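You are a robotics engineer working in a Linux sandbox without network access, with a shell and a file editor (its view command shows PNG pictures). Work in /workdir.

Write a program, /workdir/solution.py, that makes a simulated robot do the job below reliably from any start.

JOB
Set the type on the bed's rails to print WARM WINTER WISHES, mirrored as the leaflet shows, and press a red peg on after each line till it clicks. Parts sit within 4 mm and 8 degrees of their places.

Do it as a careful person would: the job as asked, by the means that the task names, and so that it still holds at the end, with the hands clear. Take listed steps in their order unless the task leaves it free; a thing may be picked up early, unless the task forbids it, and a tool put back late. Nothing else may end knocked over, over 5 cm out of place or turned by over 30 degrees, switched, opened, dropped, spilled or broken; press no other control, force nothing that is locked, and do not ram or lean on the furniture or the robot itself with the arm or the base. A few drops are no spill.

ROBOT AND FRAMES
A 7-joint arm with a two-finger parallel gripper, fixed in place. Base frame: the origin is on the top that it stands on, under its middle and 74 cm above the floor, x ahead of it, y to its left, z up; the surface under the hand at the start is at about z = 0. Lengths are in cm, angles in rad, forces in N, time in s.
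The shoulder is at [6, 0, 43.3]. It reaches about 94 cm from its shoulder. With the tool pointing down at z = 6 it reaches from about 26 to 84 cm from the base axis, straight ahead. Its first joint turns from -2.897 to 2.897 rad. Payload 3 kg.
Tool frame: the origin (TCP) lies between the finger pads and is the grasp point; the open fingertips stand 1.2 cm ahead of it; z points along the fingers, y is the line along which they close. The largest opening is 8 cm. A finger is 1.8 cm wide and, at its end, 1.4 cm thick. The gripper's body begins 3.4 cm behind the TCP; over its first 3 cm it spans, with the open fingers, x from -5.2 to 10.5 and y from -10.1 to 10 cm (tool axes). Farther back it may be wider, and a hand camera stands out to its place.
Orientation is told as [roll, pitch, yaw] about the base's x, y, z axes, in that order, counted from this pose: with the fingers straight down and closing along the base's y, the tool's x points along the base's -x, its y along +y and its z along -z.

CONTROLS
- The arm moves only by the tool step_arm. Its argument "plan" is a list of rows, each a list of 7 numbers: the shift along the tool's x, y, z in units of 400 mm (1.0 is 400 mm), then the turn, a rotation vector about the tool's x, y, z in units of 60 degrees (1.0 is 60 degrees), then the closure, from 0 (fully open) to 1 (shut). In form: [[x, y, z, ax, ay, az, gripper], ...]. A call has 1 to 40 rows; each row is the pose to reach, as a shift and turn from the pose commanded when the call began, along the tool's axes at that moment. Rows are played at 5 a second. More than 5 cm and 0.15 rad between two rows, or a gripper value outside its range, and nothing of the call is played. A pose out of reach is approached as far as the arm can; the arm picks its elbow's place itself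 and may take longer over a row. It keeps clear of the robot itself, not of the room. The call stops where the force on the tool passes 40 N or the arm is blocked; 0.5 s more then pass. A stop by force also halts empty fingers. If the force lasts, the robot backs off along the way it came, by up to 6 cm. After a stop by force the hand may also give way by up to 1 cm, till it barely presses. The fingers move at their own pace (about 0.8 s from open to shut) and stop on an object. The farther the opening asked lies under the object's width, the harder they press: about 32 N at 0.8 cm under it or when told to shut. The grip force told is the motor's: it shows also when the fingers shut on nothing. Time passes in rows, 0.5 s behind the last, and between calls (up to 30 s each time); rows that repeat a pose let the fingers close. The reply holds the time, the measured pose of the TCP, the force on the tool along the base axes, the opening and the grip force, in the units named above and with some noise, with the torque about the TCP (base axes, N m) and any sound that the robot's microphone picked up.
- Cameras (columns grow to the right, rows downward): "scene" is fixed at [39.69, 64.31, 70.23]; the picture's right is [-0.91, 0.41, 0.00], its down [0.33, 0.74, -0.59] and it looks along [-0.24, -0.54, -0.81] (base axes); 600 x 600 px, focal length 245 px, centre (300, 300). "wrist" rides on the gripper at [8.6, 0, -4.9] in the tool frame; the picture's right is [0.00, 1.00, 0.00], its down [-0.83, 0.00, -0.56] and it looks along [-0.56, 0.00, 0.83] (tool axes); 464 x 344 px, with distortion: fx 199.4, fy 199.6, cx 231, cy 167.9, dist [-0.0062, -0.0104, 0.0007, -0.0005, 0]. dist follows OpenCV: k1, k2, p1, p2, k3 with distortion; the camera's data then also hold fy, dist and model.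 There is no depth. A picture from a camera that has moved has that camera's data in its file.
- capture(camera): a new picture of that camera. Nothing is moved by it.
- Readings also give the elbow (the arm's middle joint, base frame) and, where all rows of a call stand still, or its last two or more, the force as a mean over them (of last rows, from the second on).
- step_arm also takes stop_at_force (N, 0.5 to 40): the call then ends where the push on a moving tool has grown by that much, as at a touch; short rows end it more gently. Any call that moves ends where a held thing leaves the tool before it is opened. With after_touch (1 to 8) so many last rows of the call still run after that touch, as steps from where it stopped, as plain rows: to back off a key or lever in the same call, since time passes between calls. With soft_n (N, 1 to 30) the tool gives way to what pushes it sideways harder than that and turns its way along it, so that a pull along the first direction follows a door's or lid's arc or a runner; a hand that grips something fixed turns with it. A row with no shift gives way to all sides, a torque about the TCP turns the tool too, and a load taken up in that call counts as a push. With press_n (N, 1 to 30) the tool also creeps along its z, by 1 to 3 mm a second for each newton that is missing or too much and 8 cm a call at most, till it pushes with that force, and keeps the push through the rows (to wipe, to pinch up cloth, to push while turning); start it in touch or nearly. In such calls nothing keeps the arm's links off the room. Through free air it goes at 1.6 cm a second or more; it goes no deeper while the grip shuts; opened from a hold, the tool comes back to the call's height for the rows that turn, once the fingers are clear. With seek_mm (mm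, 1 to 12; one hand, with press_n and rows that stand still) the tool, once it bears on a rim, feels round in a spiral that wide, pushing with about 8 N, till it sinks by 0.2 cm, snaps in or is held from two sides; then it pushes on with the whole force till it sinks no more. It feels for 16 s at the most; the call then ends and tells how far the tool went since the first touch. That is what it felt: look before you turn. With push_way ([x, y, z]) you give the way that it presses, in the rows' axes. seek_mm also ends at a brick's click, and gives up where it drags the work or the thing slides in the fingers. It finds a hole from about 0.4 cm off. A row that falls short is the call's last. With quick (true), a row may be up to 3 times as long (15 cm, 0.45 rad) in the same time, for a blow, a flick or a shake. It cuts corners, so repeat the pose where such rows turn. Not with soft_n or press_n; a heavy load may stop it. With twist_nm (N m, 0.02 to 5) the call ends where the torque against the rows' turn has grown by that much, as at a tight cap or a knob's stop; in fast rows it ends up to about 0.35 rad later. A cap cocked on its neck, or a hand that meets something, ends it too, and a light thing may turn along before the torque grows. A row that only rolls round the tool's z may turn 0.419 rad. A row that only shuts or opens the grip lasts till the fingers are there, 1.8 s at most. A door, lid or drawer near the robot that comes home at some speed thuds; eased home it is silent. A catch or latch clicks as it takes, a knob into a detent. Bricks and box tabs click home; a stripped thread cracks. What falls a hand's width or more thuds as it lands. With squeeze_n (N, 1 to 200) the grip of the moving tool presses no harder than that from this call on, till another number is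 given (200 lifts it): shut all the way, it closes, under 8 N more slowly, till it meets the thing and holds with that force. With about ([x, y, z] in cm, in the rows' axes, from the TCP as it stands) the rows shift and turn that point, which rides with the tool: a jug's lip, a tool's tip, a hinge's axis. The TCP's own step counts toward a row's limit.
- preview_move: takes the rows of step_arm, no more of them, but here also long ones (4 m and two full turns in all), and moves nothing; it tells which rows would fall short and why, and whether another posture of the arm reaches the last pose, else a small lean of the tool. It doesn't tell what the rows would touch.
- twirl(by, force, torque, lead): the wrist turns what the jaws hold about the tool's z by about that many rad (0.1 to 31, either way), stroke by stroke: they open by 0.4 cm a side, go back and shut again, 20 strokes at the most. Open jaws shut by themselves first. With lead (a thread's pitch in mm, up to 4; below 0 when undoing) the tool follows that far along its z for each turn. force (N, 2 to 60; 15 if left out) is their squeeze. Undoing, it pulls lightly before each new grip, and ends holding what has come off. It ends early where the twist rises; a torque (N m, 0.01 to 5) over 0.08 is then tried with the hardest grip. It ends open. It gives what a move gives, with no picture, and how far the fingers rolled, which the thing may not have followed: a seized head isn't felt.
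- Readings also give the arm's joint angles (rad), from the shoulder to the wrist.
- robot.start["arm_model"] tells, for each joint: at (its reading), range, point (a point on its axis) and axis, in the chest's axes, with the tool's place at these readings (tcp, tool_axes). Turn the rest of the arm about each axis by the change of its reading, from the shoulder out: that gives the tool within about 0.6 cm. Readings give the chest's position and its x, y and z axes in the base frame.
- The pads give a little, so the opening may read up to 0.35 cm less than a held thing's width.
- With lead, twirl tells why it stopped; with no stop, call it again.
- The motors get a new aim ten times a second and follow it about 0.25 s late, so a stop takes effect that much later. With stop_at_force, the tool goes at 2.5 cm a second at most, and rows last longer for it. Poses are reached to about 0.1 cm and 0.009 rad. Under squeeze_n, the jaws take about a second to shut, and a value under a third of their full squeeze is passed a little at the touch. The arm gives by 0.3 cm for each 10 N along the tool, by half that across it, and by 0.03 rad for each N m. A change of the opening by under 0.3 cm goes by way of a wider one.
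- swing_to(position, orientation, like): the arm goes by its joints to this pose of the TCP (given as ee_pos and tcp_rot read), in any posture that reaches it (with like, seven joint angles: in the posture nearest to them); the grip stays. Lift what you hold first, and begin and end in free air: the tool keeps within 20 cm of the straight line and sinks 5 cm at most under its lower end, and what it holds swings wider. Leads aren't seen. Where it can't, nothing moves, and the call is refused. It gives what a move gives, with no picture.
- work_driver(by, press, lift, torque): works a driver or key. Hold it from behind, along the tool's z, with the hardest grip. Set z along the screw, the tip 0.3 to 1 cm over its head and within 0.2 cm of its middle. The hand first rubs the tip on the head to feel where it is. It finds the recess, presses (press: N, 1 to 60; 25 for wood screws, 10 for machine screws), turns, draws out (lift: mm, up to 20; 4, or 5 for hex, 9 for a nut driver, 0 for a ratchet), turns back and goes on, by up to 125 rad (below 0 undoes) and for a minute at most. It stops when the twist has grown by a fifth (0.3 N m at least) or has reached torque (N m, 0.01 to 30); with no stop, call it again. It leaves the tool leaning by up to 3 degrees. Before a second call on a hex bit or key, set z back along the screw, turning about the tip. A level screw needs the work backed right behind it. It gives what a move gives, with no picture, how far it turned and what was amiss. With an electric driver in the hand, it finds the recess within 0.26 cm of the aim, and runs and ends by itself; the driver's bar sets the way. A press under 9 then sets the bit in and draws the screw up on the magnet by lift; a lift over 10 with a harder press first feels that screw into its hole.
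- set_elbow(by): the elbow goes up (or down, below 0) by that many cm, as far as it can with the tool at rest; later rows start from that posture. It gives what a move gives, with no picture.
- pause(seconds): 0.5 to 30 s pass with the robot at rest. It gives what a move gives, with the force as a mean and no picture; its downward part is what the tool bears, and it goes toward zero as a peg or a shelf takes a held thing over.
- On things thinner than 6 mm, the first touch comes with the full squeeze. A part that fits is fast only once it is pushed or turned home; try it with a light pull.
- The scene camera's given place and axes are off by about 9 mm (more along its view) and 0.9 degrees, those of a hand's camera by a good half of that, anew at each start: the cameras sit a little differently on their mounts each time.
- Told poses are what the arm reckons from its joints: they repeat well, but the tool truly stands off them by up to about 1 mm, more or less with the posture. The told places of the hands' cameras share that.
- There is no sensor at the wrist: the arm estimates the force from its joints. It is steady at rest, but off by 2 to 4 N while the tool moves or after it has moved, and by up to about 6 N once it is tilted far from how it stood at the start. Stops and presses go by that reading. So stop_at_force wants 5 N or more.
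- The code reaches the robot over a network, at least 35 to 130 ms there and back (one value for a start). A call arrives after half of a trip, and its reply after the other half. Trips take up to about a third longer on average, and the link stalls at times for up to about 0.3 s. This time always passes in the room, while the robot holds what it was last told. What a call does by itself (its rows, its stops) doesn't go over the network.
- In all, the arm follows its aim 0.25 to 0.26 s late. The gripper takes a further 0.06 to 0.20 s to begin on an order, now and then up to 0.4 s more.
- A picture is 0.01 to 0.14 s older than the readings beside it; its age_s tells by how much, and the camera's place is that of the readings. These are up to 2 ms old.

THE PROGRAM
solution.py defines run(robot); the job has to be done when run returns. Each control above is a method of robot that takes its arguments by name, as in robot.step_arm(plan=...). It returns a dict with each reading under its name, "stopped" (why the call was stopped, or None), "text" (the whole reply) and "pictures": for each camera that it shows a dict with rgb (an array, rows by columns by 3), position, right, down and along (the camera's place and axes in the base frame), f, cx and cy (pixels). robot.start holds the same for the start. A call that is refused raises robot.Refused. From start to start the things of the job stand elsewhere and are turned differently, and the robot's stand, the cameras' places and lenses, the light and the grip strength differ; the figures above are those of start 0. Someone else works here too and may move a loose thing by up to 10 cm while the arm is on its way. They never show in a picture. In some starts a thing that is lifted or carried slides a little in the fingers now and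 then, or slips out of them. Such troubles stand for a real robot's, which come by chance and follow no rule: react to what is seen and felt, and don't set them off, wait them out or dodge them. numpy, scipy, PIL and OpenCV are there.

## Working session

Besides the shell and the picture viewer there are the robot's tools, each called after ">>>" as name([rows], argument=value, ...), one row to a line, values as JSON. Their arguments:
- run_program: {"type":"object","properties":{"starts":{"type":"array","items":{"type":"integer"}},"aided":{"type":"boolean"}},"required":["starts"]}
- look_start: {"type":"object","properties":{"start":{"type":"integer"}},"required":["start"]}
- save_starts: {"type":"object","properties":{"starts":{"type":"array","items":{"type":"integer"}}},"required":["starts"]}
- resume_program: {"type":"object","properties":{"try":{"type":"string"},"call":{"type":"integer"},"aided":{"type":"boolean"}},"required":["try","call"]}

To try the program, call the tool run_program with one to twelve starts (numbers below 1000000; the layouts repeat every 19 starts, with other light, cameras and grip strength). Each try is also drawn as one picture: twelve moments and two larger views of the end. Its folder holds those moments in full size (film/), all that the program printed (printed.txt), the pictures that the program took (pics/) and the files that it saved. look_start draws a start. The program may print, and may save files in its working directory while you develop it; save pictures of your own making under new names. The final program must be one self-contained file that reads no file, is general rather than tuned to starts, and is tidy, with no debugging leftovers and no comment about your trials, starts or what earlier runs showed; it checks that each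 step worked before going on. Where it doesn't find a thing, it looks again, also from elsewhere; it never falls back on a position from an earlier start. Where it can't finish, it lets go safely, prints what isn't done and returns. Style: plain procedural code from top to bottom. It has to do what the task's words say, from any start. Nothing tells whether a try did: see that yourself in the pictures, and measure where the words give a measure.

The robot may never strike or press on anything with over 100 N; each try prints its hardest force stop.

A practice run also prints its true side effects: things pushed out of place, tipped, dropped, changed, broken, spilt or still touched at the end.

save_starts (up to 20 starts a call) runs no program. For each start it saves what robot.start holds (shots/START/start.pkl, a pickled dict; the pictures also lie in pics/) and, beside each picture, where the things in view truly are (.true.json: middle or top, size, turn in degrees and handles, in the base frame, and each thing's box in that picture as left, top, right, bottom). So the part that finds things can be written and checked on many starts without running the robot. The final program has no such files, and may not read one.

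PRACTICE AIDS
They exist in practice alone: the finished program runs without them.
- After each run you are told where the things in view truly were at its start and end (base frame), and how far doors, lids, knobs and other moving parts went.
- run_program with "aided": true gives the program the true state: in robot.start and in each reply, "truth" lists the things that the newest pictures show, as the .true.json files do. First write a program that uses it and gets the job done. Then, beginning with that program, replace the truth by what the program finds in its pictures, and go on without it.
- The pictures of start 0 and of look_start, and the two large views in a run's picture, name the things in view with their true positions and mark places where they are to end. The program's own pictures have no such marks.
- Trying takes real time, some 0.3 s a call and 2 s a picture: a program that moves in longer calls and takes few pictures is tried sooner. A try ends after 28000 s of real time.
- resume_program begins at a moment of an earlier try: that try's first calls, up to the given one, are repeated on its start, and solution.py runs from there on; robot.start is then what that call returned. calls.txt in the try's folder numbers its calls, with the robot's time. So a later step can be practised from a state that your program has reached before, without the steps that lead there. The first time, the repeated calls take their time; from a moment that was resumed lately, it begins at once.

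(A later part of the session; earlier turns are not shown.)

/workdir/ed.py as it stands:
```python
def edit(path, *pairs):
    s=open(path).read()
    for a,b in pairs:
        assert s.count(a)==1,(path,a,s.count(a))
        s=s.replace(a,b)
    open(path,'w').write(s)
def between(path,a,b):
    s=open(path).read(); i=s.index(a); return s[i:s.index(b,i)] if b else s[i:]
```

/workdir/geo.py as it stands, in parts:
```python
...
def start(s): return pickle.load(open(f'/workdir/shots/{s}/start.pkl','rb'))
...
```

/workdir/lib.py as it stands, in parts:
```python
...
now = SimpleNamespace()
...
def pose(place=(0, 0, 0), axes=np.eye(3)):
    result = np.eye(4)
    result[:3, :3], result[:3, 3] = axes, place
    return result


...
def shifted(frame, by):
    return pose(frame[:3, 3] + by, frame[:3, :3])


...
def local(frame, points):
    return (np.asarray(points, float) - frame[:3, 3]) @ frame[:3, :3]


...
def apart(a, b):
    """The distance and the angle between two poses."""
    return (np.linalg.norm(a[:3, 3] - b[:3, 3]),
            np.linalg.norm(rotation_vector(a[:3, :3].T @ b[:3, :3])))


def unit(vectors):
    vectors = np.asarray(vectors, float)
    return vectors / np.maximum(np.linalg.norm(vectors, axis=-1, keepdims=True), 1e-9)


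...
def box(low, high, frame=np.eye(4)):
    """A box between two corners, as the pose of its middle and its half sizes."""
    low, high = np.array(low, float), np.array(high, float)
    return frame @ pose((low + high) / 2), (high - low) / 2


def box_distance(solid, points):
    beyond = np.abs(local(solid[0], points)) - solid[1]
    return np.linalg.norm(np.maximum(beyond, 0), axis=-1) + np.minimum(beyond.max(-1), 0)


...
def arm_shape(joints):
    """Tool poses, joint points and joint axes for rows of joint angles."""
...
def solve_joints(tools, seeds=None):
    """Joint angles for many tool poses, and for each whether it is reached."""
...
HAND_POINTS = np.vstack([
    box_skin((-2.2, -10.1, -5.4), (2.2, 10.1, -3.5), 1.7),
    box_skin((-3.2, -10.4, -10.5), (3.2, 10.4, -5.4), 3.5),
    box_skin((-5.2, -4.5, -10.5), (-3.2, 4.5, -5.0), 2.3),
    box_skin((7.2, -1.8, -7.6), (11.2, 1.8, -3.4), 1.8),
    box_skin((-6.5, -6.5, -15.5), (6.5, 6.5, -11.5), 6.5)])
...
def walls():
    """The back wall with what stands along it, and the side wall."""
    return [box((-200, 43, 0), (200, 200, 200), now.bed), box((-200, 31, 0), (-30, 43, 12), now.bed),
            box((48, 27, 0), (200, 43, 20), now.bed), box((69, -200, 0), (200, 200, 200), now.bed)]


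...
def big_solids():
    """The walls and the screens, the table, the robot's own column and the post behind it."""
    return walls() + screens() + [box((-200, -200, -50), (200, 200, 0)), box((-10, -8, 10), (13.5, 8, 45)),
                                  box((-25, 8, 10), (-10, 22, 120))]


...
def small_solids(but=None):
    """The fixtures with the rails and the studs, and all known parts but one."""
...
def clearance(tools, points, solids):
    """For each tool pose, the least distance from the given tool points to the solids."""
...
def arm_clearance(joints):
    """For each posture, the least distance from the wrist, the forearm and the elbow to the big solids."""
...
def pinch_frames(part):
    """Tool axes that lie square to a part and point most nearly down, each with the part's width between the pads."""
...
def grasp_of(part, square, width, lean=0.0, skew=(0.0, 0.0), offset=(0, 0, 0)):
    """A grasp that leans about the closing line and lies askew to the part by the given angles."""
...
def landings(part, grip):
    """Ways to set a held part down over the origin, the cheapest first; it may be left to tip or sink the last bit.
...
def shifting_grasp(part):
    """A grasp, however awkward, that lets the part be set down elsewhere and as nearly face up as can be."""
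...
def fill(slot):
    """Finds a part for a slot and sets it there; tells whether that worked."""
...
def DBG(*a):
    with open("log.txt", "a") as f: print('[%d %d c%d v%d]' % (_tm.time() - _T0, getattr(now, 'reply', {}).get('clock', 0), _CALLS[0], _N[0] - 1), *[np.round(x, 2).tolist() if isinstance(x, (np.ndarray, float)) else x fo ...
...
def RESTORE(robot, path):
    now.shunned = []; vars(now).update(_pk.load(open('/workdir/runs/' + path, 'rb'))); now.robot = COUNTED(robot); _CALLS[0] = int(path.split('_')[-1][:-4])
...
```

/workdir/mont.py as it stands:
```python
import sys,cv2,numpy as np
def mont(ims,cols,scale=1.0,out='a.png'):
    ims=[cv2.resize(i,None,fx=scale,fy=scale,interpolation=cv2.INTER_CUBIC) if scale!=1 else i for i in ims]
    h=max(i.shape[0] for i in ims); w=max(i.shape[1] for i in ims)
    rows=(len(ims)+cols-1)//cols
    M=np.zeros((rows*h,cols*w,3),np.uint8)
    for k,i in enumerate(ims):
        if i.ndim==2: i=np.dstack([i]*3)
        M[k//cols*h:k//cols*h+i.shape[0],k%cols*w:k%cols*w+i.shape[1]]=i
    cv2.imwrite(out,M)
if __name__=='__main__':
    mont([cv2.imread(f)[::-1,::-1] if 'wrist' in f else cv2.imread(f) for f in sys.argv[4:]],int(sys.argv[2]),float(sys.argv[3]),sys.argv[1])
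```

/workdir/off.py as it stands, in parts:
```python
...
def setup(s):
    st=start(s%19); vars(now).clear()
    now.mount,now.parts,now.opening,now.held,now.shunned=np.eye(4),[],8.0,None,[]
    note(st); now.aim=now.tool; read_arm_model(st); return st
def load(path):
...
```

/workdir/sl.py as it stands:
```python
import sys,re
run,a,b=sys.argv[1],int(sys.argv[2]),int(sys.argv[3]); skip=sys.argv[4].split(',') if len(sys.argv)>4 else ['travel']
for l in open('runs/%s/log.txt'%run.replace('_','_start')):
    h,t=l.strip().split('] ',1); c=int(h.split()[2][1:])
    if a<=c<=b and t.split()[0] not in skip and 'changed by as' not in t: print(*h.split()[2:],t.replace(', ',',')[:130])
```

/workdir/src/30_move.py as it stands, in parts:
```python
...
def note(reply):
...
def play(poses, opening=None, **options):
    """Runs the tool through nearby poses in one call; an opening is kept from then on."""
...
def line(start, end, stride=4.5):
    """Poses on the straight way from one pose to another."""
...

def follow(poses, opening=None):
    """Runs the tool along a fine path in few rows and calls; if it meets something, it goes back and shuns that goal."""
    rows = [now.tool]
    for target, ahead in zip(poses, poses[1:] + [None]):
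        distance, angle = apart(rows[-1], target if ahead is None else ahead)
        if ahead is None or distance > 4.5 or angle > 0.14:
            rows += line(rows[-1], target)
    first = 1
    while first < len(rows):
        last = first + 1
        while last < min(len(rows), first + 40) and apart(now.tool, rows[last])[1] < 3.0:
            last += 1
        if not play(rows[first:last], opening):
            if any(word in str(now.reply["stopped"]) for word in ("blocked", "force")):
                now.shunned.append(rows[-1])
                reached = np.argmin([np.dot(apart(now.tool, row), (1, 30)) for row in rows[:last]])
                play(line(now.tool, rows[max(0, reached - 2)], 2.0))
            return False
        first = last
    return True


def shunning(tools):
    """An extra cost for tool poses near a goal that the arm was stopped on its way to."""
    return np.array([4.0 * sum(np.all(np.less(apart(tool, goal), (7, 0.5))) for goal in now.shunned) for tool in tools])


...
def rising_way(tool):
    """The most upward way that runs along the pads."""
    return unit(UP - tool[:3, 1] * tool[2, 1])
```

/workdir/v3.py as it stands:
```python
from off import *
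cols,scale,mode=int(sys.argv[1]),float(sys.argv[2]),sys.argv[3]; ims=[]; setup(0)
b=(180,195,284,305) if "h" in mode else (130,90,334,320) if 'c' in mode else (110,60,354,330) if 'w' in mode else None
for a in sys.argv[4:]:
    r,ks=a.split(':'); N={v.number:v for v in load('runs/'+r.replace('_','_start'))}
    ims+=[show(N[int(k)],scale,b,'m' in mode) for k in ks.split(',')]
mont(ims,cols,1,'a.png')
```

```bash
cd /workdir && cat src/70_grasp.py; ls runs/019_start52 | head -30; sed -n 394,412p runs/019_start52/calls.txt | cut -c1-220
```

```text
# ---------------------------------------------------------------- choosing grasps and places

def pinch_frames(part):
    """Tool axes that lie square to a part and point most nearly down, each with the part's width between the pads."""
    frames = []
    for spin in np.radians(np.arange(0, 90, 15)) if part.kind == PEG else [0]:
        ways = (part.pose[:3, :3] @ turn(z=spin)).T
        for k, side in product(range(3), (-1, 1)):
            ahead = min((sign * ways[j] for j in range(3) if j != k for sign in (-1, 1)), key=lambda way: way[2])
            if abs(ways[k, 2]) < 0.62:
                frames.append((np.c_[np.cross(side * ways[k], ahead), side * ways[k], ahead], part.size[k]))
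    return frames


def grasp_of(part, square, width, lean=0.0, skew=(0.0, 0.0), offset=(0, 0, 0)):
    """A grasp that leans about the closing line and lies askew to the part by the given angles."""
    twist = square @ turn(x=skew[0], z=skew[1]) @ square.T
    axes, middle = twist @ square @ turn(y=lean), part.pose[:3, 3]
    corners = (corners_of(part) - middle) @ axes
    tool = pose(middle + offset - axes[:, 2] * np.clip(-corners[:, 2].min() - 0.25 - 0.6 * abs(np.sin(2 * lean)), 0.3, 1.2), axes)
    span = 2 * np.abs(corners[:, 1]).max()
    tips = carry(tool, finger_points(span + 0.6)[:18])
    way = rising_way(tool)
    tool = shifted(tool, way * max(0, (ground(tips) + 0.25 - tips[:, 2]).max()) / way[2])
    held = pose(middle, twist @ part.pose[:3, :3])
    pads = local(held, carry(tool, grid(np.linspace(-0.8, 0.8, 5), [0], np.linspace(-0.5, 1.1, 5))))
    cover = np.mean((np.abs(pads) < part.size / 2).all(1))
    return SimpleNamespace(tool=tool, grip=np.linalg.inv(tool) @ held, width=width, span=span, cover=cover,
                           cost=0.6 * abs(lean) + 5 * np.hypot(*skew) + 3 * max(0, 0.5 - cover))


def hand_costs(tools, openings, but, lift=5.0):
    """The cost and the posture for working at each tool pose, coming from above; infinite where that can't be done."""
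    tools, openings = np.array(tools), np.broadcast_to(np.round(openings, 1), len(tools))
    costs, postures = np.full(len(tools), np.inf), np.zeros((len(tools), 7))
    solids = big_solids() + small_solids(but)
    rises = np.array([rising_way(tool) for tool in tools])
    body, fingers = clearance(tools, HAND_POINTS, solids), np.zeros(len(tools))
    for opening in np.unique(openings):
        chosen = (openings == opening) & (body > 0.3)
        if chosen.any():
            sweep = tools[chosen].copy()
            fingers[chosen] = 3
            for _ in range(4):
                fingers[chosen] = np.minimum(fingers[chosen], clearance(sweep, finger_points(opening), solids))
                sweep[:, :3, 3] += 0.7 * rises[chosen]
    free = np.flatnonzero(fingers > 0.1)
    if len(free):
        above = tools[free].copy()
        above[:, :3, 3] += lift * rises[free]
        high, reached_high = solve_joints(above)
        low, reached_low = solve_joints(tools[free], high)
        room = np.min([body[free], arm_clearance(low), arm_clearance(high), clearance(above, HAND_POINTS, solids)], 0)
        cost = (posture_strain(low) + posture_strain(high)) / 2 + shunning(above)
        cost += np.clip(1.3 - room, 0, 1) + 4 * np.clip(0.22 - fingers[free], 0, 1)
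        costs[free], postures[free] = np.where(reached_high & reached_low & (room > 0.3), cost, np.inf), high
    return costs, postures


def best_grasp(part, grasps):
    """The cheapest of the grasps that the hand can make, with its opening and posture, or None."""
    grasps = [grasp for grasp in grasps if grasp.cover > 0.25 and grasp.tool[2, 2] < -0.45 and np.isfinite(grasp.cost)]
    neighbours = [(other.pose, other.size / 2) for other in now.parts if other is not part and apart(other.pose, part.pose)[0] < 4]
    grasps = [grasp for grasp in grasps if clearance([grasp.tool], finger_points(grasp.span), neighbours)[0] > 0.05]
    best = None
    for slack, extra in ((1.4, 0.0), (0.7, 0.4), (0.42, 1.2)):
        if not grasps or best and best.total < extra + 0.5:
            break
        costs, postures = hand_costs([grasp.tool for grasp in grasps], [grasp.span + slack for grasp in grasps], part)
        costs += extra + np.array([grasp.cost for grasp in grasps]) + 0.25 * np.abs(postures - now.joints).max(1)
        k = costs.argmin()
        if np.isfinite(costs[k]) and (best is None or costs[k] < best.total):
            best = SimpleNamespace(**vars(grasps[k]), total=costs[k], opening=grasps[k].span + slack, posture=postures[k])
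    return best


def direct_grasp(part, goal):
    """A grasp from straight over the part's face with which it can also be set at its goal."""
    grasps = []
    for square, width in pinch_frames(part):
        if square[:, 2] @ part.pose[:3, 2] > -0.9 or part.kind != PEG and abs(square[:, 1] @ part.pose[:3, 1]) < 0.9:
            continue
        for flip, lean in product((0, np.pi) if part.kind in SYMMETRIC + PEG else (0,), (0, -0.12, 0.12)):
            spin = np.arctan2(*(square[:, 1] @ part.pose[:3, :2])[::-1]) - np.pi / 2 if part.kind == PEG else 0
            turned = new_part(part.kind, part.pose @ flat_pose(0, 0, flip + spin))
            aside = 0 if part.kind == PEG else max(0, 1.15 + abs(lean) - part.size[0] / 2)
            grasp = grasp_of(turned, square, width, lean, offset=-aside * turned.pose[:3, 0])
            grasp.cost += 4 * abs(lean)
            grasps.append(grasp)
    if grasps:
        costs, _ = hand_costs([goal @ pose(UP * 0.1) @ np.linalg.inv(grasp.grip) for grasp in grasps], grasps[0].width, part, 3.0)
        for grasp, cost in zip(grasps, costs):
            grasp.cost += cost
    return best_grasp(part, grasps)


def landings(part, grip):
    """Ways to set a held part down over the origin, the cheapest first; it may be left to tip or sink the last bit.

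    Each tells the tool's pose, the pose that the part comes to rest in and the quarter turns still due.
    """
    results = []
    corners = corners_of(new_part(part.kind, pose(axes=grip[:3, :3]), part.size[0]))
    ways = [sign * grip[:3, k] for k in range(3) for sign in (-1, 1)]
    if part.kind == PEG:
        side = unit(np.cross(grip[:3, 2], (0, 1, 0)) if abs(grip[1, 2]) < 0.7 else -UP)
        ways = [grip[:3, 2], -grip[:3, 2], side, -side]
    for way in ways:
        if way[2] < 0.3 and abs(way[1]) < 0.7:
            across = unit((0, 1, 0) - way * way[1])
            level = np.array([np.cross(across, way), across, way])
            base, _, height = (corners @ level.T).max(0)
            lean, due = np.arctan2(way[0], -way[2]), 1 - round(way @ grip[:3, 2])
            for tilt in np.arange(0, min(0.57, np.arctan2(base, height) - 0.18, abs(lean) + 0.01), 0.08):
                axes = turn(y=-np.sign(lean) * tilt) @ level
                tool = pose(-axes @ grip[:3, 3] - UP * (corners @ axes[2]).min(), axes)
                sink = max(0, 0.5 - carry(tool, HAND_POINTS)[:, 2].min(), 0.16 - carry(tool, finger_points(4.0))[:, 2].min())
                if sink < 0.7 and axes[2, 2] < -0.55:
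                    results.append(SimpleNamespace(tool=shifted(tool, sink * UP), rest=pose(height * UP, level @ grip[:3, :3]),
                                                   due=due, cost=0.5 * abs(lean) + 2.5 * tilt + 5 * sink + 5 * due))
    return sorted(results, key=lambda landing: landing.cost)


def shifting_grasp(part):
    """A grasp, however awkward, that lets the part be set down elsewhere and as nearly face up as can be."""
    skews = [skew for skew in product((0, -0.2, 0.2, -0.4, 0.4), repeat=2) if np.hypot(*skew) < 0.5]
    wide_skews = list(product((0, -0.1, 0.1, -0.2, 0.2), (-0.5, 0.5, -0.62, 0.62)))
    best = None
    for chosen, step, good_enough in ((skews[:1], 0.15, 3.5), (skews[1:], 0.15, np.inf), (wide_skews, 0.075, np.inf)):
        grasps = []
        for (square, width), lean in product(pinch_frames(part), np.arange(-1.2, 1.21, step)):
            if (square @ turn(y=lean))[2, 2] < -0.3:
                for landing, skew in product(landings(part, grasp_of(part, square, width, lean).grip)[:1], chosen):
                    grasp = grasp_of(part, square, width, lean, skew)
                    grasp.cost, grasp.due = grasp.cost + landing.cost, landing.due
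                    grasps.append(grasp)
        best = min(filter(None, (best, best_grasp(part, grasps))), key=lambda grasp: grasp.total, default=None)
        if best and best.total < good_enough + 5 * (part.pose[2, 2] < -0.7):
            break
    return best


def free_places(part):
    """Level places in the open and in easy reach, the handiest first."""
    spots = carry(now.bed, grid(np.arange(-30, 31, 2.0), np.arange(-20, 13, 2.0), [0]))
    around = ground(spots[:, None] + grid((-3, 0, 3), (-3, 0, 3), [0]))
    spots[:, 2] = around[:, 0]
    others = [(other.pose, other.size / 2) for other in now.parts if other is not part] + fixtures()[1:2]
    room = np.min([box_distance(solid, spots + UP) for solid in others], 0)
    reach = np.linalg.norm(spots[:, :2] - now.joint_points[0, :2], axis=1)
    costs = 0.02 * np.linalg.norm(spots - part.pose[:3, 3], axis=1) + 0.1 * np.clip(np.abs(reach - 48) - 8, 0, 50) + np.clip(6 - room, 0, 9)
    order = [k for k in np.argsort(costs) if np.ptp(around[k]) == 0 and room[k] > 3]
    kept = []
    for k in order:
        if len(kept) < 6 and all(np.linalg.norm(spots[k] - spots[j]) > 5 for j in kept):
            kept.append(k)
    return spots[kept], costs[kept]


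def best_landing(part, grip, opening):
    """The tool pose and posture for setting a held part down where it can be turned further if need be, or None."""
    choices = [(landing, flat_pose(*spot[:2], yaw, spot[2]), place_cost) for spot, place_cost in zip(*free_places(part))
               for landing in landings(part, grip)[:14] for yaw in np.radians(np.arange(0, 360, 30))]
    if not choices:
        return None
    tools = [place @ landing.tool for landing, place, _ in choices]
    costs, postures = hand_costs(tools, opening, part)
    costs += [landing.cost + place_cost for landing, _, place_cost in choices] + 0.25 * np.abs(postures - now.joints).max(1)
    order = [k for k in np.argsort(costs) if np.isfinite(costs[k])]
    tested = []
    for k in order:
        landing, place, _ = choices[k]
        if len(tested) < 6 and landing.due == choices[order[0]][0].due and all(apart(place, other)[1] > 0.6 for other in tested):
            tested.append(place)
            further = landing.due and shifting_grasp(new_part(part.kind, place @ landing.rest, part.size[0]))
            if not landing.due or further and further.due < landing.due:
                return tools[k], postures[k]
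    return (tools[order[0]], postures[order[0]]) if order else None
calls.txt
film
film.png
log.txt
pics
printed.txt
solution.py
state_105.pkl
state_119.pkl
state_136.pkl
state_154.pkl
state_173.pkl
state_190.pkl
state_209.pkl
state_226.pkl
state_243.pkl
state_260.pkl
state_274.pkl
state_291.pkl
state_308.pkl
state_32.pkl
state_326.pkl
state_341.pkl
state_359.pkl
state_373.pkl
state_392.pkl
state_397.pkl
state_399.pkl
state_401.pkl
state_403.pkl
394 614.7 s step_arm
395 614.8 s capture
396 623.1 s step_arm
397 623.9 s step_arm
398 625.1 s step_arm
399 626.9 s step_arm
400 629.6 s step_arm
401 634.2 s step_arm
402 638.1 s step_arm
403 640.1 s step_arm
404 643.2 s step_arm
405 644.2 s step_arm
406 647.4 s step_arm
407 648.5 s step_arm
408 656.2 s step_arm
409 656.3 s capture
410 662.4 s step_arm
411 662.5 s capture
412 666.2 s step_arm
```

```bash
cd /workdir && export OMP_NUM_THREADS=1 OPENBLAS_NUM_THREADS=1 && cat runs/019_start52/printed.txt | head; cat > t33.py <<'E'
from off import *
run='runs/019_start52'
setup(52)
for c in (392,397,399,401,403,405,407):
    st=pickle.load(open(run+'/state_%d.pkl'%c,'rb')); vars(now).update(st)
    t,p,a=arm_shape(now.joints[None])
    r=now.reply
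    print(c,now.joints,'tool',now.tool[:3,3],'bed',local(now.bed,now.tool[:3,3]),'\n   elbow',np.array(r['elbow']),local(now.bed,r['elbow']),'wrist',p[0,5],local(now.bed,p[0,5]),'F',r['force'], 'clear',arm_clearance(now.joints[None]))
print(now.bed, local(now.bed,[0,0,0]))
for p in now.parts:
    if p.slot is None: print(p.kind,local(now.bed,p.pose[:3,3]),p.pose[:3,3])
E
python t33.py; ls runs/019_start52/film
```

```text
392 [ 0.365  0.604  0.602  2.536 -1.29   0.356 -2.559] tool [19.66 36.37  9.1 ] bed [-2.92  -4.813  9.1  ] 
   elbow [26.3  12.8  65.51] [20.651  1.823 65.51 ] wrist [24.417 29.412 29.943] [ 4.039 -0.057 29.943] F [1.5, 0.6, 0.8] clear [8.267]
397 [-1.707  1.082  0.984  2.833  1.129 -0.227  0.091] tool [31.53 -2.31  7.08] bed [35.762  7.05   7.08 ] 
   elbow [  8.71 -30.69  54.11] [ 64.138 -15.775  54.11 ] wrist [28.226 -8.118 28.578] [41.569  3.745 28.578] F [1.6, 1.1, 3.0] clear [-6.649]
399 [-1.707  1.082  0.983  2.833  1.129 -0.227  0.091] tool [31.5  -2.3   7.05] bed [35.752  7.02   7.05 ] 
   elbow [  8.71 -30.69  54.11] [ 64.138 -15.775  54.11 ] wrist [28.209 -8.127 28.558] [41.578  3.728 28.558] F [1.6, 1.3, 2.3] clear [-6.651]
401 [-1.709  1.086  0.986  2.84   1.119 -0.244  0.087] tool [31.3  -2.26  7.09] bed [35.712  6.82   7.09 ] 
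   elbow [  8.69 -30.71  54.01] [ 64.158 -15.795  54.01 ] wrist [28.078 -7.879 28.652] [41.331  3.598 28.652] F [2.0, 1.1, 1.5] clear [-6.691]
403 [-1.714  1.086  0.988  2.85   1.11  -0.258  0.08 ] tool [31.04 -2.23  7.17] bed [35.682  6.56   7.17 ] 
   elbow [  8.5  -30.79  54.  ] [ 64.238 -15.985  54.   ] wrist [27.825 -7.678 28.771] [41.129  3.344 28.771] F [1.1, 0.0, 1.0] clear [-6.699]
405 [-1.714  1.086  0.986  2.852  1.108 -0.26   0.08 ] tool [30.9  -2.2   7.14] bed [35.652  6.42   7.14 ] 
   elbow [  8.5  -30.81  54.  ] [ 64.258 -15.985  54.   ] wrist [27.743 -7.636 28.747] [41.087  3.262 28.747] F [1.4, 0.7, 1.5] clear [-6.704]
407 [-1.712  1.084  0.983  2.854  1.11  -0.257  0.08 ] tool [30.72 -2.08  7.11] bed [35.532  6.24   7.11 ] 
   elbow [  8.61 -30.71  54.  ] [ 64.158 -15.875  54.   ] wrist [27.655 -7.587 28.712] [41.039  3.175 28.712] F [0.9, 0.8, 1.2] clear [-6.686]
[[ 0.     1.     0.    24.473]
 [-1.     0.    -0.    33.451]
 [-0.     0.     1.     0.   ]
 [ 0.     0.     0.     1.   ]] [ 33.446 -24.479   0.   ]
o [-17.094  -6.122   2.005] [18.348 50.544  2.005]
o [-14.641   6.817   1.997] [31.287 48.093  1.997]
o [-4.613 10.088  2.001] [34.56  38.066  2.001]
S [35.013  8.544  1.888] [33.024 -1.56   1.888]
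00_0s.png
01_35s.png
02_69s.png
03_103s.png
04_152s.png
05_213s.png
06_267s.png
07_371s.png
08_510s.png
09_668s.png
10_743s.png
11_829s.png
```

View /workdir/runs/019_start52/film.png

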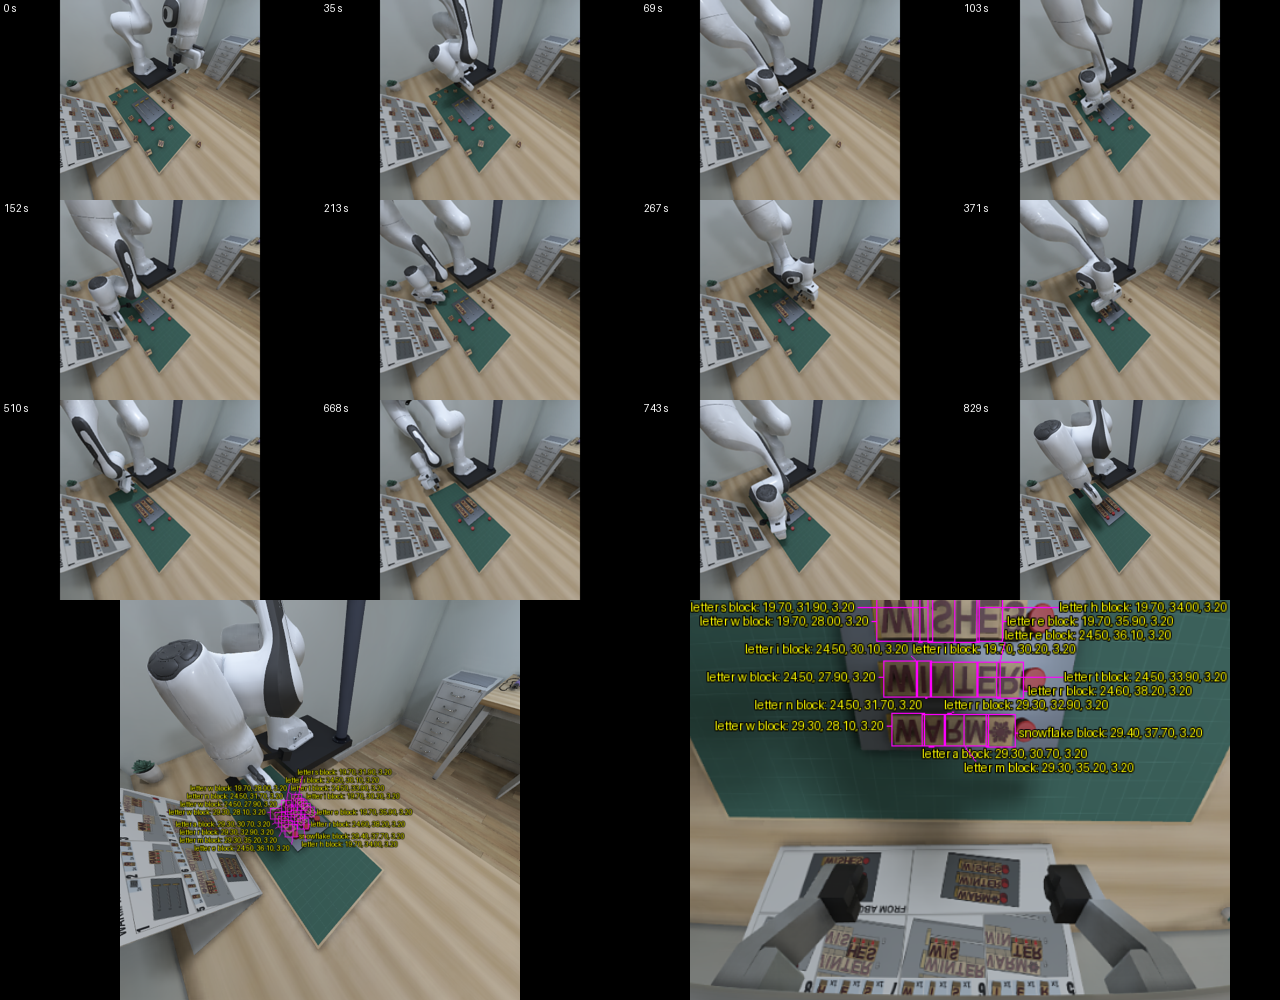

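```bash
cd /workdir && export OMP_NUM_THREADS=1 OPENBLAS_NUM_THREADS=1 && cat > t34.py <<'E'
from off import *
rows=[]
for run in sorted(glob.glob('runs/01[4-9]_*')):
    if not os.path.exists(run+'/views.pkl'): continue
    try: V=load(run)
    except Exception as e: continue
    for v in V[2:]:
        s=v.state
        if 'bed' not in s: continue
        vars(now).update(s)
        j,ok=solve_joints([now.tool]); e=arm_shape(j)[1][0,3]
        rows.append((run[5:],v.call,local(now.bed,s['reply']['elbow'])[0],local(now.bed,e)[0],s['reply']['elbow'][2],*s['joints'],*j[0],*local(now.bed,now.tool[:3,3]),np.degrees(np.arccos(-now.tool[2,2]))))
pickle.dump(rows,open('elb.pkl','wb'))
print(len(rows)); print(now.joint_range.T)
rows.sort(key=lambda r:-r[2])
for r in rows[:25]: print(r[0],r[1],np.round(r[2:5],1),np.round(r[5:12],2),np.round(r[12:19],2),np.round(r[19:],0))
a=np.array([r[2:] for r in rows]); print(np.percentile(a[:,0],[50,90,99]),np.percentile(np.abs(a[:,5]),[50,90,99,100]))
E
python t34.py
```

```text
3082
[[-2.862 -1.728 -2.862  0.105 -2.862 -0.576 -3.648]
 [ 2.862  1.728  2.862  3.037  2.862  3.124  2.077]]
016_start7 211 [62.6 64.7 61.1] [-1.31  0.82  0.87  3.01  0.74 -0.3  -0.96] [-1.37  0.93  0.97  2.95  1.08 -0.38 -1.29] [38.  2.  7. 26.]
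016_start7 206 [62.6 64.7 61. ] [-1.3   0.82  0.87  3.01  0.74 -0.3  -0.98] [-1.37  0.93  0.96  2.94  1.08 -0.37 -1.3 ] [38.  2.  7. 26.]
016_start7 203 [62.2 64.2 61.6] [-1.3   0.8   0.87  3.01  0.75 -0.27 -0.98] [-1.36  0.9   0.97  2.94  1.12 -0.34 -1.33] [38.  2.  7. 26.]
016_start9 294 [61.2 59.  60.4] [-2.26  0.79  0.51  2.82 -1.08  0.03 -2.76] [-2.16  0.72  0.58  2.91 -0.43 -0.05 -3.27] [38.  5.  7. 30.]
019_start29 357 [59.  56.  63.2] [-1.82  0.68  0.5   2.78 -1.07  0.09 -3.02] [-1.69  0.62  0.46  2.84 -0.69  0.01 -3.3 ] [37. 12.  7. 22.]
016_start11 354 [58.7 53.2 59.4] [-1.02  0.88  0.9   2.82  0.72 -0.51  1.04] [-0.78  0.7   0.57  2.88  0.09 -0.43  1.65] [36. 13.  7. 19.]
014_start8 133 [58.  56.1 64.2] [-0.78  0.65  0.53  2.72 -0.74  0.09 -3.12] [-0.71  0.61  0.52  2.75 -0.47  0.06 -3.33] [38. 13.  7. 19.]
016_start10 331 [57.4 56.2 63.9] [-1.8   0.68  0.7   2.91  0.22 -0.14 -0.96] [-1.77  0.71  0.85  2.81  1.06 -0.11 -1.65] [37. 12.  7. 25.]
019_start52 409 [57.3 44.6 62.9] [-1.35  0.72  0.7   2.84 -0.09  0.05 -1.38] [-0.69  0.49  0.4   2.72  1.28  0.37 -2.36] [37. 10.  7. 32.]
014_start8 555 [56.3 55.7 58.1] [-0.6   0.88  0.54  2.83  0.33 -0.37 -2.08] [-0.57  0.86  0.49  2.83  0.23 -0.37 -1.98] [37.  7.  2. 18.]
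019_start52 416 [56.1 52.8 62.9] [-1.19  0.7   0.47  2.83 -0.74 -0.   -2.46] [-1.1   0.65  0.67  2.87  0.4  -0.03 -3.32] [36.  8.  7. 25.]
014_start8 137 [55.4 54.3 60. ] [-0.53  0.79  0.32  2.64 -0.79 -0.05 -3.05] [-0.5   0.77  0.35  2.67 -0.47 -0.07 -3.31] [36. 13.  2. 20.]
014_start8 557 [55.1 55.2 63.2] [-0.65  0.7   0.62  2.91  0.33 -0.28 -2.01] [-0.66  0.71  0.64  2.91  0.38 -0.28 -2.05] [37.  7.  6. 18.]
014_start4 91 [52.9 53.3 59.8] [-1.64  0.81  0.48  2.77  0.09 -0.25 -0.47] [-1.68  0.83  0.57  2.76  0.35 -0.25 -0.69] [36. 10.  2. 20.]
014_start4 87 [52.  46.6 65.5] [-1.82  0.6   0.61  2.83  0.08  0.01 -0.46] [-1.56  0.54  0.57  2.75  0.98  0.11 -1.14] [38.  9.  7. 22.]
014_start8 560 [51.5 54.9 62.7] [-0.43  0.7   0.4   2.57  1.52  0.68 -0.07] [-0.59  0.75  0.54  2.57  1.46  0.57 -0.06] [31. 12.  6. 54.]
019_start52 411 [51.2 54.4 64.6] [-0.88  0.61  0.24  2.94 -0.63 -0.33 -2.49] [-1.18  0.7   0.74  2.97  0.35 -0.31 -3.3 ] [36.  7.  8. 20.]
016_start7 160 [50.9 64.  66.6] [-0.78  0.56  0.62  2.8   1.9   0.12 -1.85] [-1.34  0.91  0.97  2.94  1.07 -0.37 -1.25] [38.  2.  7. 25.]
014_start8 565 [50.7 52.1 64.7] [-0.44  0.62  0.42  2.62  1.53  0.7  -0.05] [-0.5   0.63  0.48  2.62  1.51  0.66 -0.05] [31. 12.  8. 54.]
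016_start5 321 [50.2 49.8 66.5] [-2.03  0.53  0.32  2.95 -0.77  0.05 -3.04] [-2.02  0.53  0.32  2.96 -0.7   0.04 -3.1 ] [37. -1.  7. 21.]
014_start8 551 [49.9 44.7 67.3] [-0.48  0.51  0.53  2.81  0.44  0.15 -1.9 ] [-0.19  0.46  0.35  2.76  0.88  0.25 -2.22] [37.  9.  7. 23.]
016_start5 346 [48.6 51.6 64.3] [-1.73  0.62  0.18  2.69  1.42  0.76 -0.17] [-1.96  0.66  0.38  2.7   1.33  0.63 -0.14] [37.  4.  6. 52.]
019_start64 124 [48.2 47.5 67.1] [-0.61  0.52  0.45  2.85  1.24  0.26 -1.18] [-0.57  0.51  0.42  2.84  1.26  0.28 -1.2 ] [38.  2.  7. 31.]
019_start64 119 [47.7 46.2 68. ] [-0.62  0.48  0.46  2.87  1.24  0.27 -1.18] [-0.52  0.46  0.38  2.86  1.29  0.31 -1.21] [38.  2.  7. 30.]
016_start5 341 [47.7 50.2 65.5] [-1.72  0.57  0.18  2.72  1.41  0.77 -0.15] [-1.93  0.6   0.35  2.72  1.35  0.66 -0.13] [37.  4.  7. 51.]
[16.157 27.858 44.987] [0.19  0.557 0.795 1.59 ]/workdir/t34.py:12: RuntimeWarning: invalid value encountered in arccos
  rows.append((run[5:],v.call,local(now.bed,s['reply']['elbow'])[0],local(now.bed,e)[0],s['reply']['elbow'][2],*s['joints'],*j[0],*local(now.bed,now.tool[:3,3]),np.degrees(np.arccos(-now.tool[2,2]))))
```

```bash
cd /workdir && cat exp4.py build.sh ed.py; sed -n 1,105p src/40_cam.py | grep -n "def look_at" -A32
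```

```text
def over(goal, height):
    return shifted(goal, height) @ np.linalg.inv(now.grip)

def T(tag, goal):
    DBG(tag, local(goal, (now.tool @ now.grip)[:3, 3]), np.array(now.reply['force']), [l for l in now.reply['text'].split('\n') if ':' not in l[:25] and not l.startswith('joints')], now.reply.get('mean force'))

def run(robot):
    RESTORE(robot, '011_start0/state_112.pkl')
    note(robot.start)
    goal = peg_pose(0)
    now.grip = pose((0.0, 0, 0.85), turn(y=np.pi) @ turn(z=np.pi) @ np.eye(3))
    now.grip = pose((0.0, 0, 0.85), np.linalg.inv(now.tool)[:3, :3] @ goal[:3, :3])
    tool = pose(now.tool[:3, 3], turn(z=yaw_of(now.tool) + np.pi) @ DOWN)
    now.grip = pose((-0.05, 0, 0.85), tool[:3, :3].T @ goal[:3, :3])
    play([over(goal, 1.6 * UP)] * 2)
    play([over(goal, 1.5 * UP)] * 2)
    T('hover', goal); snap()
    ok = creep(over(goal, -0.3 * UP), 6, 0.1)
    T('down', goal); snap()
    for k in range(6):
        play([shifted(now.tool, UP * 0.1)] * 3)
        T('pull', goal)
    snap()
    play([shifted(now.tool, UP * 1.5)])
    T('up', goal)
    for d in (0.12, 0.2, 0.3):
        g = shifted(goal, now.bed[:3, 1] * d)
        play([over(g, 1.6 * UP)] * 2)
        play([over(g, 1.5 * UP)] * 2)
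        T('hover', goal)
        ok = creep(over(g, -0.3 * UP), 6, 0.1)
        T('down', goal)
        play([now.tool] * 4, press_n=15, seek_mm=4)
        T('seek', goal)
        play([shifted(now.tool, UP * 1.5)])
#!/bin/bash
cd /workdir; cat src/[0-8]*.py > lib.py; cat dbg.py >> lib.py; cp lib.py solution.py; cat ${1:-src/90_run.py} >> solution.py
def edit(path, *pairs):
    s=open(path).read()
    for a,b in pairs:
        assert s.count(a)==1,(path,a,s.count(a))
        s=s.replace(a,b)
    open(path,'w').write(s)
def between(path,a,b):
    s=open(path).read(); i=s.index(a); return s[i:s.index(b,i)] if b else s[i:]
98:def look_at(target, distance, slant, heading=None):
99-    """A wrist picture of a point, taken as nearly as can be from the distance and the side asked for."""
100-    headings = (heading or 0.0) + np.radians(np.arange(-180, 180, 20))
101-    tools, choices = view_poses(target, distance + np.array([0, 4, 9, 15]), headings, slant + np.arange(-0.5, 0.6, 0.25))
102-    costs = 0.12 * (choices[:, 0] - distance) + 1.5 * np.abs(choices[:, 2] - slant)
103-    if heading is not None:
104-        costs += np.abs(choices[:, 1] - heading)
105-    return [] if go_to_best(tools, costs, 8.0) is None else [snap()]
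```

```bash
cd /workdir && python sl.py 019_88 150 240 travel | cut -c1-150 | uniq -f2 | head -70
```

```text
c150 v37 down [-0.19,-0.01,0.03] 0.0 [-0.4,1.5,1.7]
c151 v37 slid [0.03,0.03,0.03] [-0.9,1.8,1.2]
c154 v38 placed I 0.98 0.93 [0.03,-0.02,-0.0] [0.03,-0.08,0.84] 0.0
c154 v38 CHECK ('fill',(1,2),'N')
c158 v40 again ? ? 2.0 0.67 0.0 [0.13,0.01,0.0] tilt 90.13
c158 v40 CHECK ('fill',(1,2),'N')
c160 v41 again ? ? 3.0 0.25 0.0 [1.64,-0.68,0.5] tilt 90.01
c164 v43 scan ?EEHIRSSTWooo 20 []
c164 v43 CHECK ('fill',(1,2),'N')
c168 v45 again ? ? 2.0 0.75 0.0 [0.04,0.02,0.0] tilt 90.24
c168 v45 CHECK ('fill',(1,2),'N')
c198 v60 scan ?EEHIRSSTWooo 20 [[34.0,-9.0]]
c198 v60 CHECK ('fill',(1,2),'N')
c202 v62 again ? ? 2.0 0.73 0.0 [0.03,0.01,-0.01] tilt 89.83
c202 v62 CHECK ('fill',(1,2),'N')
c206 v64 scan ?EEHIRSSTWooo 20 []
c206 v64 CHECK ('fill',(1,2),'N')
c236 v79 scan ?EEHIRSSTWooo 20 []
c236 v79 CHECK ('fill',(1,2),'N')
c240 v81 again ? ? 2.0 0.72 0.0 [0.08,0.1,-0.0] tilt 89.99
c240 v81 CHECK ('fill',(1,2),'N')
```

```bash
cd /workdir && export OMP_NUM_THREADS=1 OPENBLAS_NUM_THREADS=1 && cat > t35.py <<'E'
from off import *
run='runs/019_start88'
setup(88)
st=pickle.load(open(run+'/state_168.pkl','rb')); vars(now).update(st)
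p=[p for p in now.parts if p.kind=='?'][0]
print(now.bed[:3,3],local(now.bed,p.pose[:3,3]),p.size);print(p.pose)
out=unit((p.pose[:3,3]-now.joint_points[0])*[1,1,0]); print('out',out,out@p.pose[:3,:3], np.linalg.norm((p.pose[:3,3]-now.joint_points[0])[:2]))
print(shifting_grasp(p))
for (square,width) in pinch_frames(p):
  for lean in np.arange(-1.2,1.21,0.15):
    for skew in [(0,0),(0.2,0),(-0.2,0),(0,0.5),(0,-0.5),(0.4,0),(-0.4,0)]:
        g=grasp_of(p,square,width,lean,skew)
        j,ok=solve_joints([g.tool,shifted(g.tool,5*rising_way(g.tool))])
        if ok[0]: print(width,round(lean,2),skew,ok,j[0,3].round(2),'cover',g.cover,'z',g.tool[2,2].round(2),'body',clearance([g.tool],HAND_POINTS,big_solids()+small_solids(p)).round(2),len(landings(p,grasp_of(p,square,width,lean).grip)))
E
python t35.py; python v3.py 2 1.2 w 019_88:45,62
```

```text
[24.363 43.533  0.   ] [-40.59    1.185   0.999] [2.  3.  2.3]
[[-0.005 -0.552  0.834 25.506]
 [-0.001  0.834  0.552 84.125]
 [-1.     0.002 -0.004  0.999]
 [ 0.     0.     0.     1.   ]]
out [ 0.226  0.974 -0.   ] [-0.002  0.688  0.726] 86.35448228494928
None
```

```bash
cd /workdir && python - <<'E'
from ed import *
old=between('src/30_move.py','def follow(','def shunning(')
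new='''def elbow_room():
    """How far the elbow stays from the walls."""
    return min(box_distance(wall, now.reply["elbow"]) for wall in walls()) - 7.5


def mind_elbow():
    """Raises an elbow that has swung out toward a wall."""
    if elbow_room() < 7:
        try:
            note(now.robot.set_elbow(by=12))
        except now.robot.Refused:
            pass
        DBG('elbow', elbow_room(), now.joints)


def follow(poses, opening=None):
    """Runs the tool along a fine path in few rows and calls; if it meets something, it goes back and shuns that goal."""
    rows = [now.tool]
    for target, ahead in zip(poses, poses[1:] + [None]):
        distance, angle = apart(rows[-1], target if ahead is None else ahead)
        if ahead is None or distance > 4.5 or angle > 0.14:
            rows += line(rows[-1], target)
    first, least_room = 1, min(2.5, elbow_room() - 0.3)
    while first < len(rows):
        last = first + 1
        while last < min(len(rows), first + min(40, elbow_room() / 3)) and apart(now.tool, rows[last])[1] < 3.0:
            last += 1
        arrived = play(rows[first:last], opening)
        DBG('part', first, last, elbow_room(), now.joints)
        mind_elbow()
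        if elbow_room() < least_room or any(word in str(now.reply["stopped"]) for word in ("blocked", "force")):
            now.shunned.append(rows[-1])
            reached = np.argmin([np.dot(apart(now.tool, row), (1, 30)) for row in rows[:last]])
            play(line(now.tool, rows[max(0, reached - 2)], 2.0))
            return False
        if not arrived:
            return False
        first = last
    return True


'''
edit('src/30_move.py',(old,new))
E
cat > exp7.py <<'E'


def run(robot):
    RESTORE(robot, '019_start52/state_392.pkl')
    note(robot.start)
    fill((2, 5))
E
./build.sh exp7.py
```

```text
(no output)
```

>>> resume_program(try="019_start52", call=392)

```text
start 52: the program ran to its end; ended at 674 s after 45 calls; force stops 0; side effects: none; picture: runs/020_start52/film.png
truly, at the start (base frame, cm): letter w block middle [33.2, 58.1, 2.1], turned 124.0 degrees; letter a block middle [16.6, 73.0, 1.2], turned 100.0 degrees; letter r block middle [22.1, 55.3, 2.1], turned 74.0 degrees; letter m block middle [45.5, 29.3, 1.2], turned 2.0 degrees; snowflake block middle [41.1, 12.1, 2.1], turned -132.0 degrees; letter w block middle [38.0, 32.6, 2.1], turned 2.0 degrees; letter i block middle [6.1, 32.4, 1.2], turned 134.0 degrees; letter n block middle [42.6, 46.0, 2.1], turned -44.0 degrees; letter t block middle [41.0, 56.9, 2.1], turned -106.0 degrees; letter e block middle [28.3, 6.3, 2.1], turned 41.0 degrees; letter r block middle [5.6, 39.2, 1.2], turned -178.0 degrees; letter w block middle [6.6, 25.4, 1.2], turned 158.0 degrees; letter i block middle [10.6, 36.4, 1.2], turned -173.0 degrees; letter s block middle [35.2, 7.4, 2.1], turned -175.0 degrees; letter h block middle [22.0, 11.5, 2.1], turned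 -122.0 degrees; letter e block middle [8.5, 44.8, 1.2], turned -51.0 degrees
truly, at the end (base frame, cm): letter w block middle [29.3, 28.1, 3.2], turned -90.0 degrees; letter a block middle [29.3, 30.7, 3.2], turned -90.0 degrees; letter r block middle [29.3, 32.9, 3.2], turned -90.0 degrees; letter m block middle [29.3, 35.2, 3.2], turned -90.0 degrees; snowflake block middle [29.3, 37.7, 3.2], turned -90.0 degrees; letter w block middle [24.5, 27.9, 3.2], turned -90.0 degrees; letter i block middle [19.7, 30.2, 3.2], turned 90.0 degrees; letter n block middle [24.5, 31.7, 3.2], turned -90.0 degrees; letter t block middle [24.5, 33.9, 3.2], turned -90.0 degrees; letter e block middle [19.7, 36.0, 3.2], turned -90.0 degrees; letter r block middle [24.5, 38.2, 3.2], turned -90.0 degrees; letter w block middle [19.7, 28.0, 3.2], turned -90.0 degrees; letter i block middle [24.5, 30.1, 3.2], turned 90.0 degrees; letter s block middle [19.7, 31.9, 3.2], turned -90.0 degrees; letter h block middle [19.7, 34.0, 3.2], turned -90.0 degrees; letter e block middle [24.5, 36.1, 3.2], turned -90.0 degrees
```

```bash
cd /workdir && cat runs/020_start52/printed.txt; python sl.py 020_52 390 440 none | cut -c1-140
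```

```text
c392 v-1 CHECK ('fill',(2,5),'S')
c392 v-1 travel 0 0.73 44
c393 v-1 part 1 13 31.58 [0.16,0.58,0.51,2.63,-0.96,0.26,-2.1]
c394 v-1 part 13 24 31.39 [0.02,0.53,0.37,2.72,-0.71,0.13,-1.66]
c395 v-1 part 24 35 27.24 [-0.12,0.48,0.22,2.81,-0.41,0.02,-1.24]
c396 v-1 part 35 45 24.33 [-0.2,0.44,0.05,2.91,-0.14,-0.11,-0.87]
c397 v0 again S S 2.18 1.03 0.94 [-0.18,-0.04,0.08] tilt 33.9
c397 v0 travel 0 0.54 61
c398 v0 part 1 10 18.44 [-0.52,0.48,0.2,2.88,0.17,0.04,-0.45]
c399 v0 part 10 17 12.54 [-0.89,0.55,0.44,2.88,0.54,0.1,-0.24]
c400 v0 part 17 22 6.73 [-1.22,0.67,0.67,2.88,0.79,0.07,-0.1]
c401 v0 elbow 15.84 [-0.68,0.52,0.32,2.8,1.37,0.35,-0.49]
c402 v0 part 22 28 14.15 [-0.78,0.53,0.36,2.78,1.74,0.5,-0.31]
c403 v0 part 28 32 13.75 [-0.83,0.52,0.39,2.77,1.96,0.59,-0.19]
c404 v1 again S S 2.18 0.81 0.91 [0.12,0.02,-0.12] tilt 26.67
c404 v1 travel 0 0.33 9
c405 v1 part 1 2 12.04 [-0.83,0.6,0.34,2.74,2.02,0.64,-0.33]
c407 v1 shut 2.12 2.18 0.66 44.09 [1.1,1.9,5.6]
c409 v2 grip S 0.63 [0.01,0.04,-0.02] [0.09,1.86,0.0] 2.12
c409 v2 aside [16.12,12.13,3.12] 15.33 0.0
c409 v2 travel 0 0.69 42
c410 v2 part 1 6 17.96 [-0.58,0.59,0.44,2.71,1.48,0.4,-0.05]
c411 v2 part 6 12 29.86 [-0.04,0.55,0.31,2.66,0.84,0.26,0.29]
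c412 v2 part 12 15 32.27 [0.26,0.53,0.24,2.62,0.64,0.17,0.36]
c413 v3 grip S 0.67 [0.13,-0.07,0.01] [-0.1,1.02,-0.2] 2.12
c418 v4 again S S 2.18 0.93 0.95 [0.08,-0.06,-0.04] tilt 0.07
c418 v4 CHECK ('fill',(2,5),'S')
c418 v4 travel 0 1.8 27
c419 v4 part 1 13 34.68 [0.48,0.47,0.01,2.75,-0.03,-0.06,-0.36]
c420 v4 part 13 15 35.08 [0.52,0.47,-0.03,2.76,-0.1,-0.1,-0.45]
c421 v5 again S S 2.18 0.98 0.94 [-0.01,-0.08,-0.0] tilt 0.33
c421 v5 travel 0 0.68 3
c422 v5 part 1 2 33.37 [0.51,0.55,-0.02,2.74,-0.11,-0.15,-0.46]
c424 v5 shut 2.94 3.0 0.03 0.41 [1.8,-0.3,0.7]
c425 v5 travel 0 0.87 29
c426 v5 part 1 9 37.98 [0.9,0.68,0.07,2.15,-0.15,0.31,-0.47]
c426 v5 travel 0 1.42 21
c427 v5 part 1 7 47.69 [1.29,0.57,0.04,2.44,-0.16,0.14,-0.09]
c428 v6 grip S 0.65 [-0.08,0.01,0.04] [0.0,0.88,0.02] 2.94
c428 v6 travel 0 0.0 8
c429 v6 part 1 3 44.98 [1.17,0.53,0.01,2.6,-0.21,-0.0,-0.18]
c433 v6 down [-0.22,0.04,-0.03] 0.0 [0.4,1.6,1.7]
c434 v6 slid [0.03,0.03,-0.0] [0.6,2.1,0.4]
c437 v7 placed S 0.86 0.89 [0.18,-0.03,-0.0] [-0.03,-0.16,0.68] 0.0
```

```bash
cd /workdir && export OMP_NUM_THREADS=1 OPENBLAS_NUM_THREADS=1 && cat > t36.py <<'E'
from off import *
setup(0)
rows=pickle.load(open('elb.pkl','rb'))
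J=np.array([r[5:12] for r in rows]); t,p,a=arm_shape(J)
post=box((-25, 8, 10), (-10, 22, 120))
d=box_distance(post,p[:,3])
for k in np.argsort(d)[:12]: print(rows[k][:2],d[k].round(1),p[k,3].round(0),J[k].round(2),t[k,:3,3].round(0))
for s in sorted(glob.glob('shots/*/start.pkl'),key=lambda s:int(s.split('/')[1])):
    st=pickle.load(open(s,'rb')); e=np.array(st['elbow']); 
    if box_distance(post,e)<14: print(s,e,box_distance(post,e).round(1))
E
python t36.py; python - <<'E'
import cv2
im=cv2.imread('/workdir/runs/019_start52/film/00_0s.png'); print(im.shape); cv2.imwrite('/workdir/a.png',im)
E
```

```text
('014_start8', 293) 2.8 [-9. 24. 59.] [ 2.25  0.83 -0.49  2.17 -0.33  0.88 -0.54] [10. 42.  7.]
('014_start8', 288) 3.3 [-9. 25. 58.] [ 2.24  0.88 -0.48  2.15 -0.33  0.85 -0.52] [10. 42.  5.]
('016_start3', 164) 4.5 [-6. 23. 63.] [ 2.19  0.7  -0.51  2.66  0.08 -0.26  1.21] [10. 40.  7.]
('016_start3', 159) 4.8 [-6. 25. 61.] [ 2.16  0.78 -0.48  2.62  0.06 -0.3   1.25] [10. 40.  5.]
('016_start3', 564) 6.4 [-5. 25. 61.] [ 2.03  0.76 -0.23  2.11 -0.96  0.84 -0.43] [ 6. 48.  7.]
('016_start3', 559) 6.6 [-5. 26. 59.] [ 2.03  0.81 -0.22  2.09 -0.98  0.83 -0.41] [ 5. 48.  5.]
('019_start64', 410) 7.5 [-3. 25. 62.] [ 2.06  0.73 -0.46  2.27  0.99  0.35  1.42] [12. 48.  7.]
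('019_start52', 119) 7.7 [-3. 26. 61.] [ 2.03  0.77 -0.39  2.32 -0.18 -0.18  0.91] [ 4. 53.  7.]
('019_start52', 114) 7.9 [-4. 27. 59.] [ 2.02  0.82 -0.38  2.3  -0.19 -0.2   0.93] [ 4. 53.  5.]
('014_start8', 204) 8.1 [-4. 27. 59.] [ 2.04  0.84 -0.45  2.29 -0.09 -0.3  -2.3 ] [ 8. 55.  7.]
('014_start8', 199) 8.5 [-4. 28. 57.] [ 2.04  0.91 -0.45  2.25 -0.12 -0.31 -2.26] [ 8. 55.  5.]
('016_start16', 145) 8.6 [-3. 27. 60.] [ 2.    0.79 -0.4   2.3  -0.18 -0.22  0.89] [ 6. 54.  7.]
shots/11/start.pkl [ 3.89 11.62 73.8 ] 13.9
shots/14/start.pkl [ 2.69 10.99 73.89] 12.7
shots/16/start.pkl [ 1.1  11.32 73.5 ] 11.1
shots/26/start.pkl [ 3.2  14.02 72.7 ] 13.2
shots/30/start.pkl [-1.49  1.11 75.1 ] 10.9
shots/45/start.pkl [ 0.81 13.3  72.72] 10.8
shots/52/start.pkl [-0.21  0.79 75.4 ] 12.2
shots/54/start.pkl [ 0.51 -0.2  75.5 ] 13.3
shots/88/start.pkl [-0.5   2.09 75.21] 11.2
(400, 640, 3)
```

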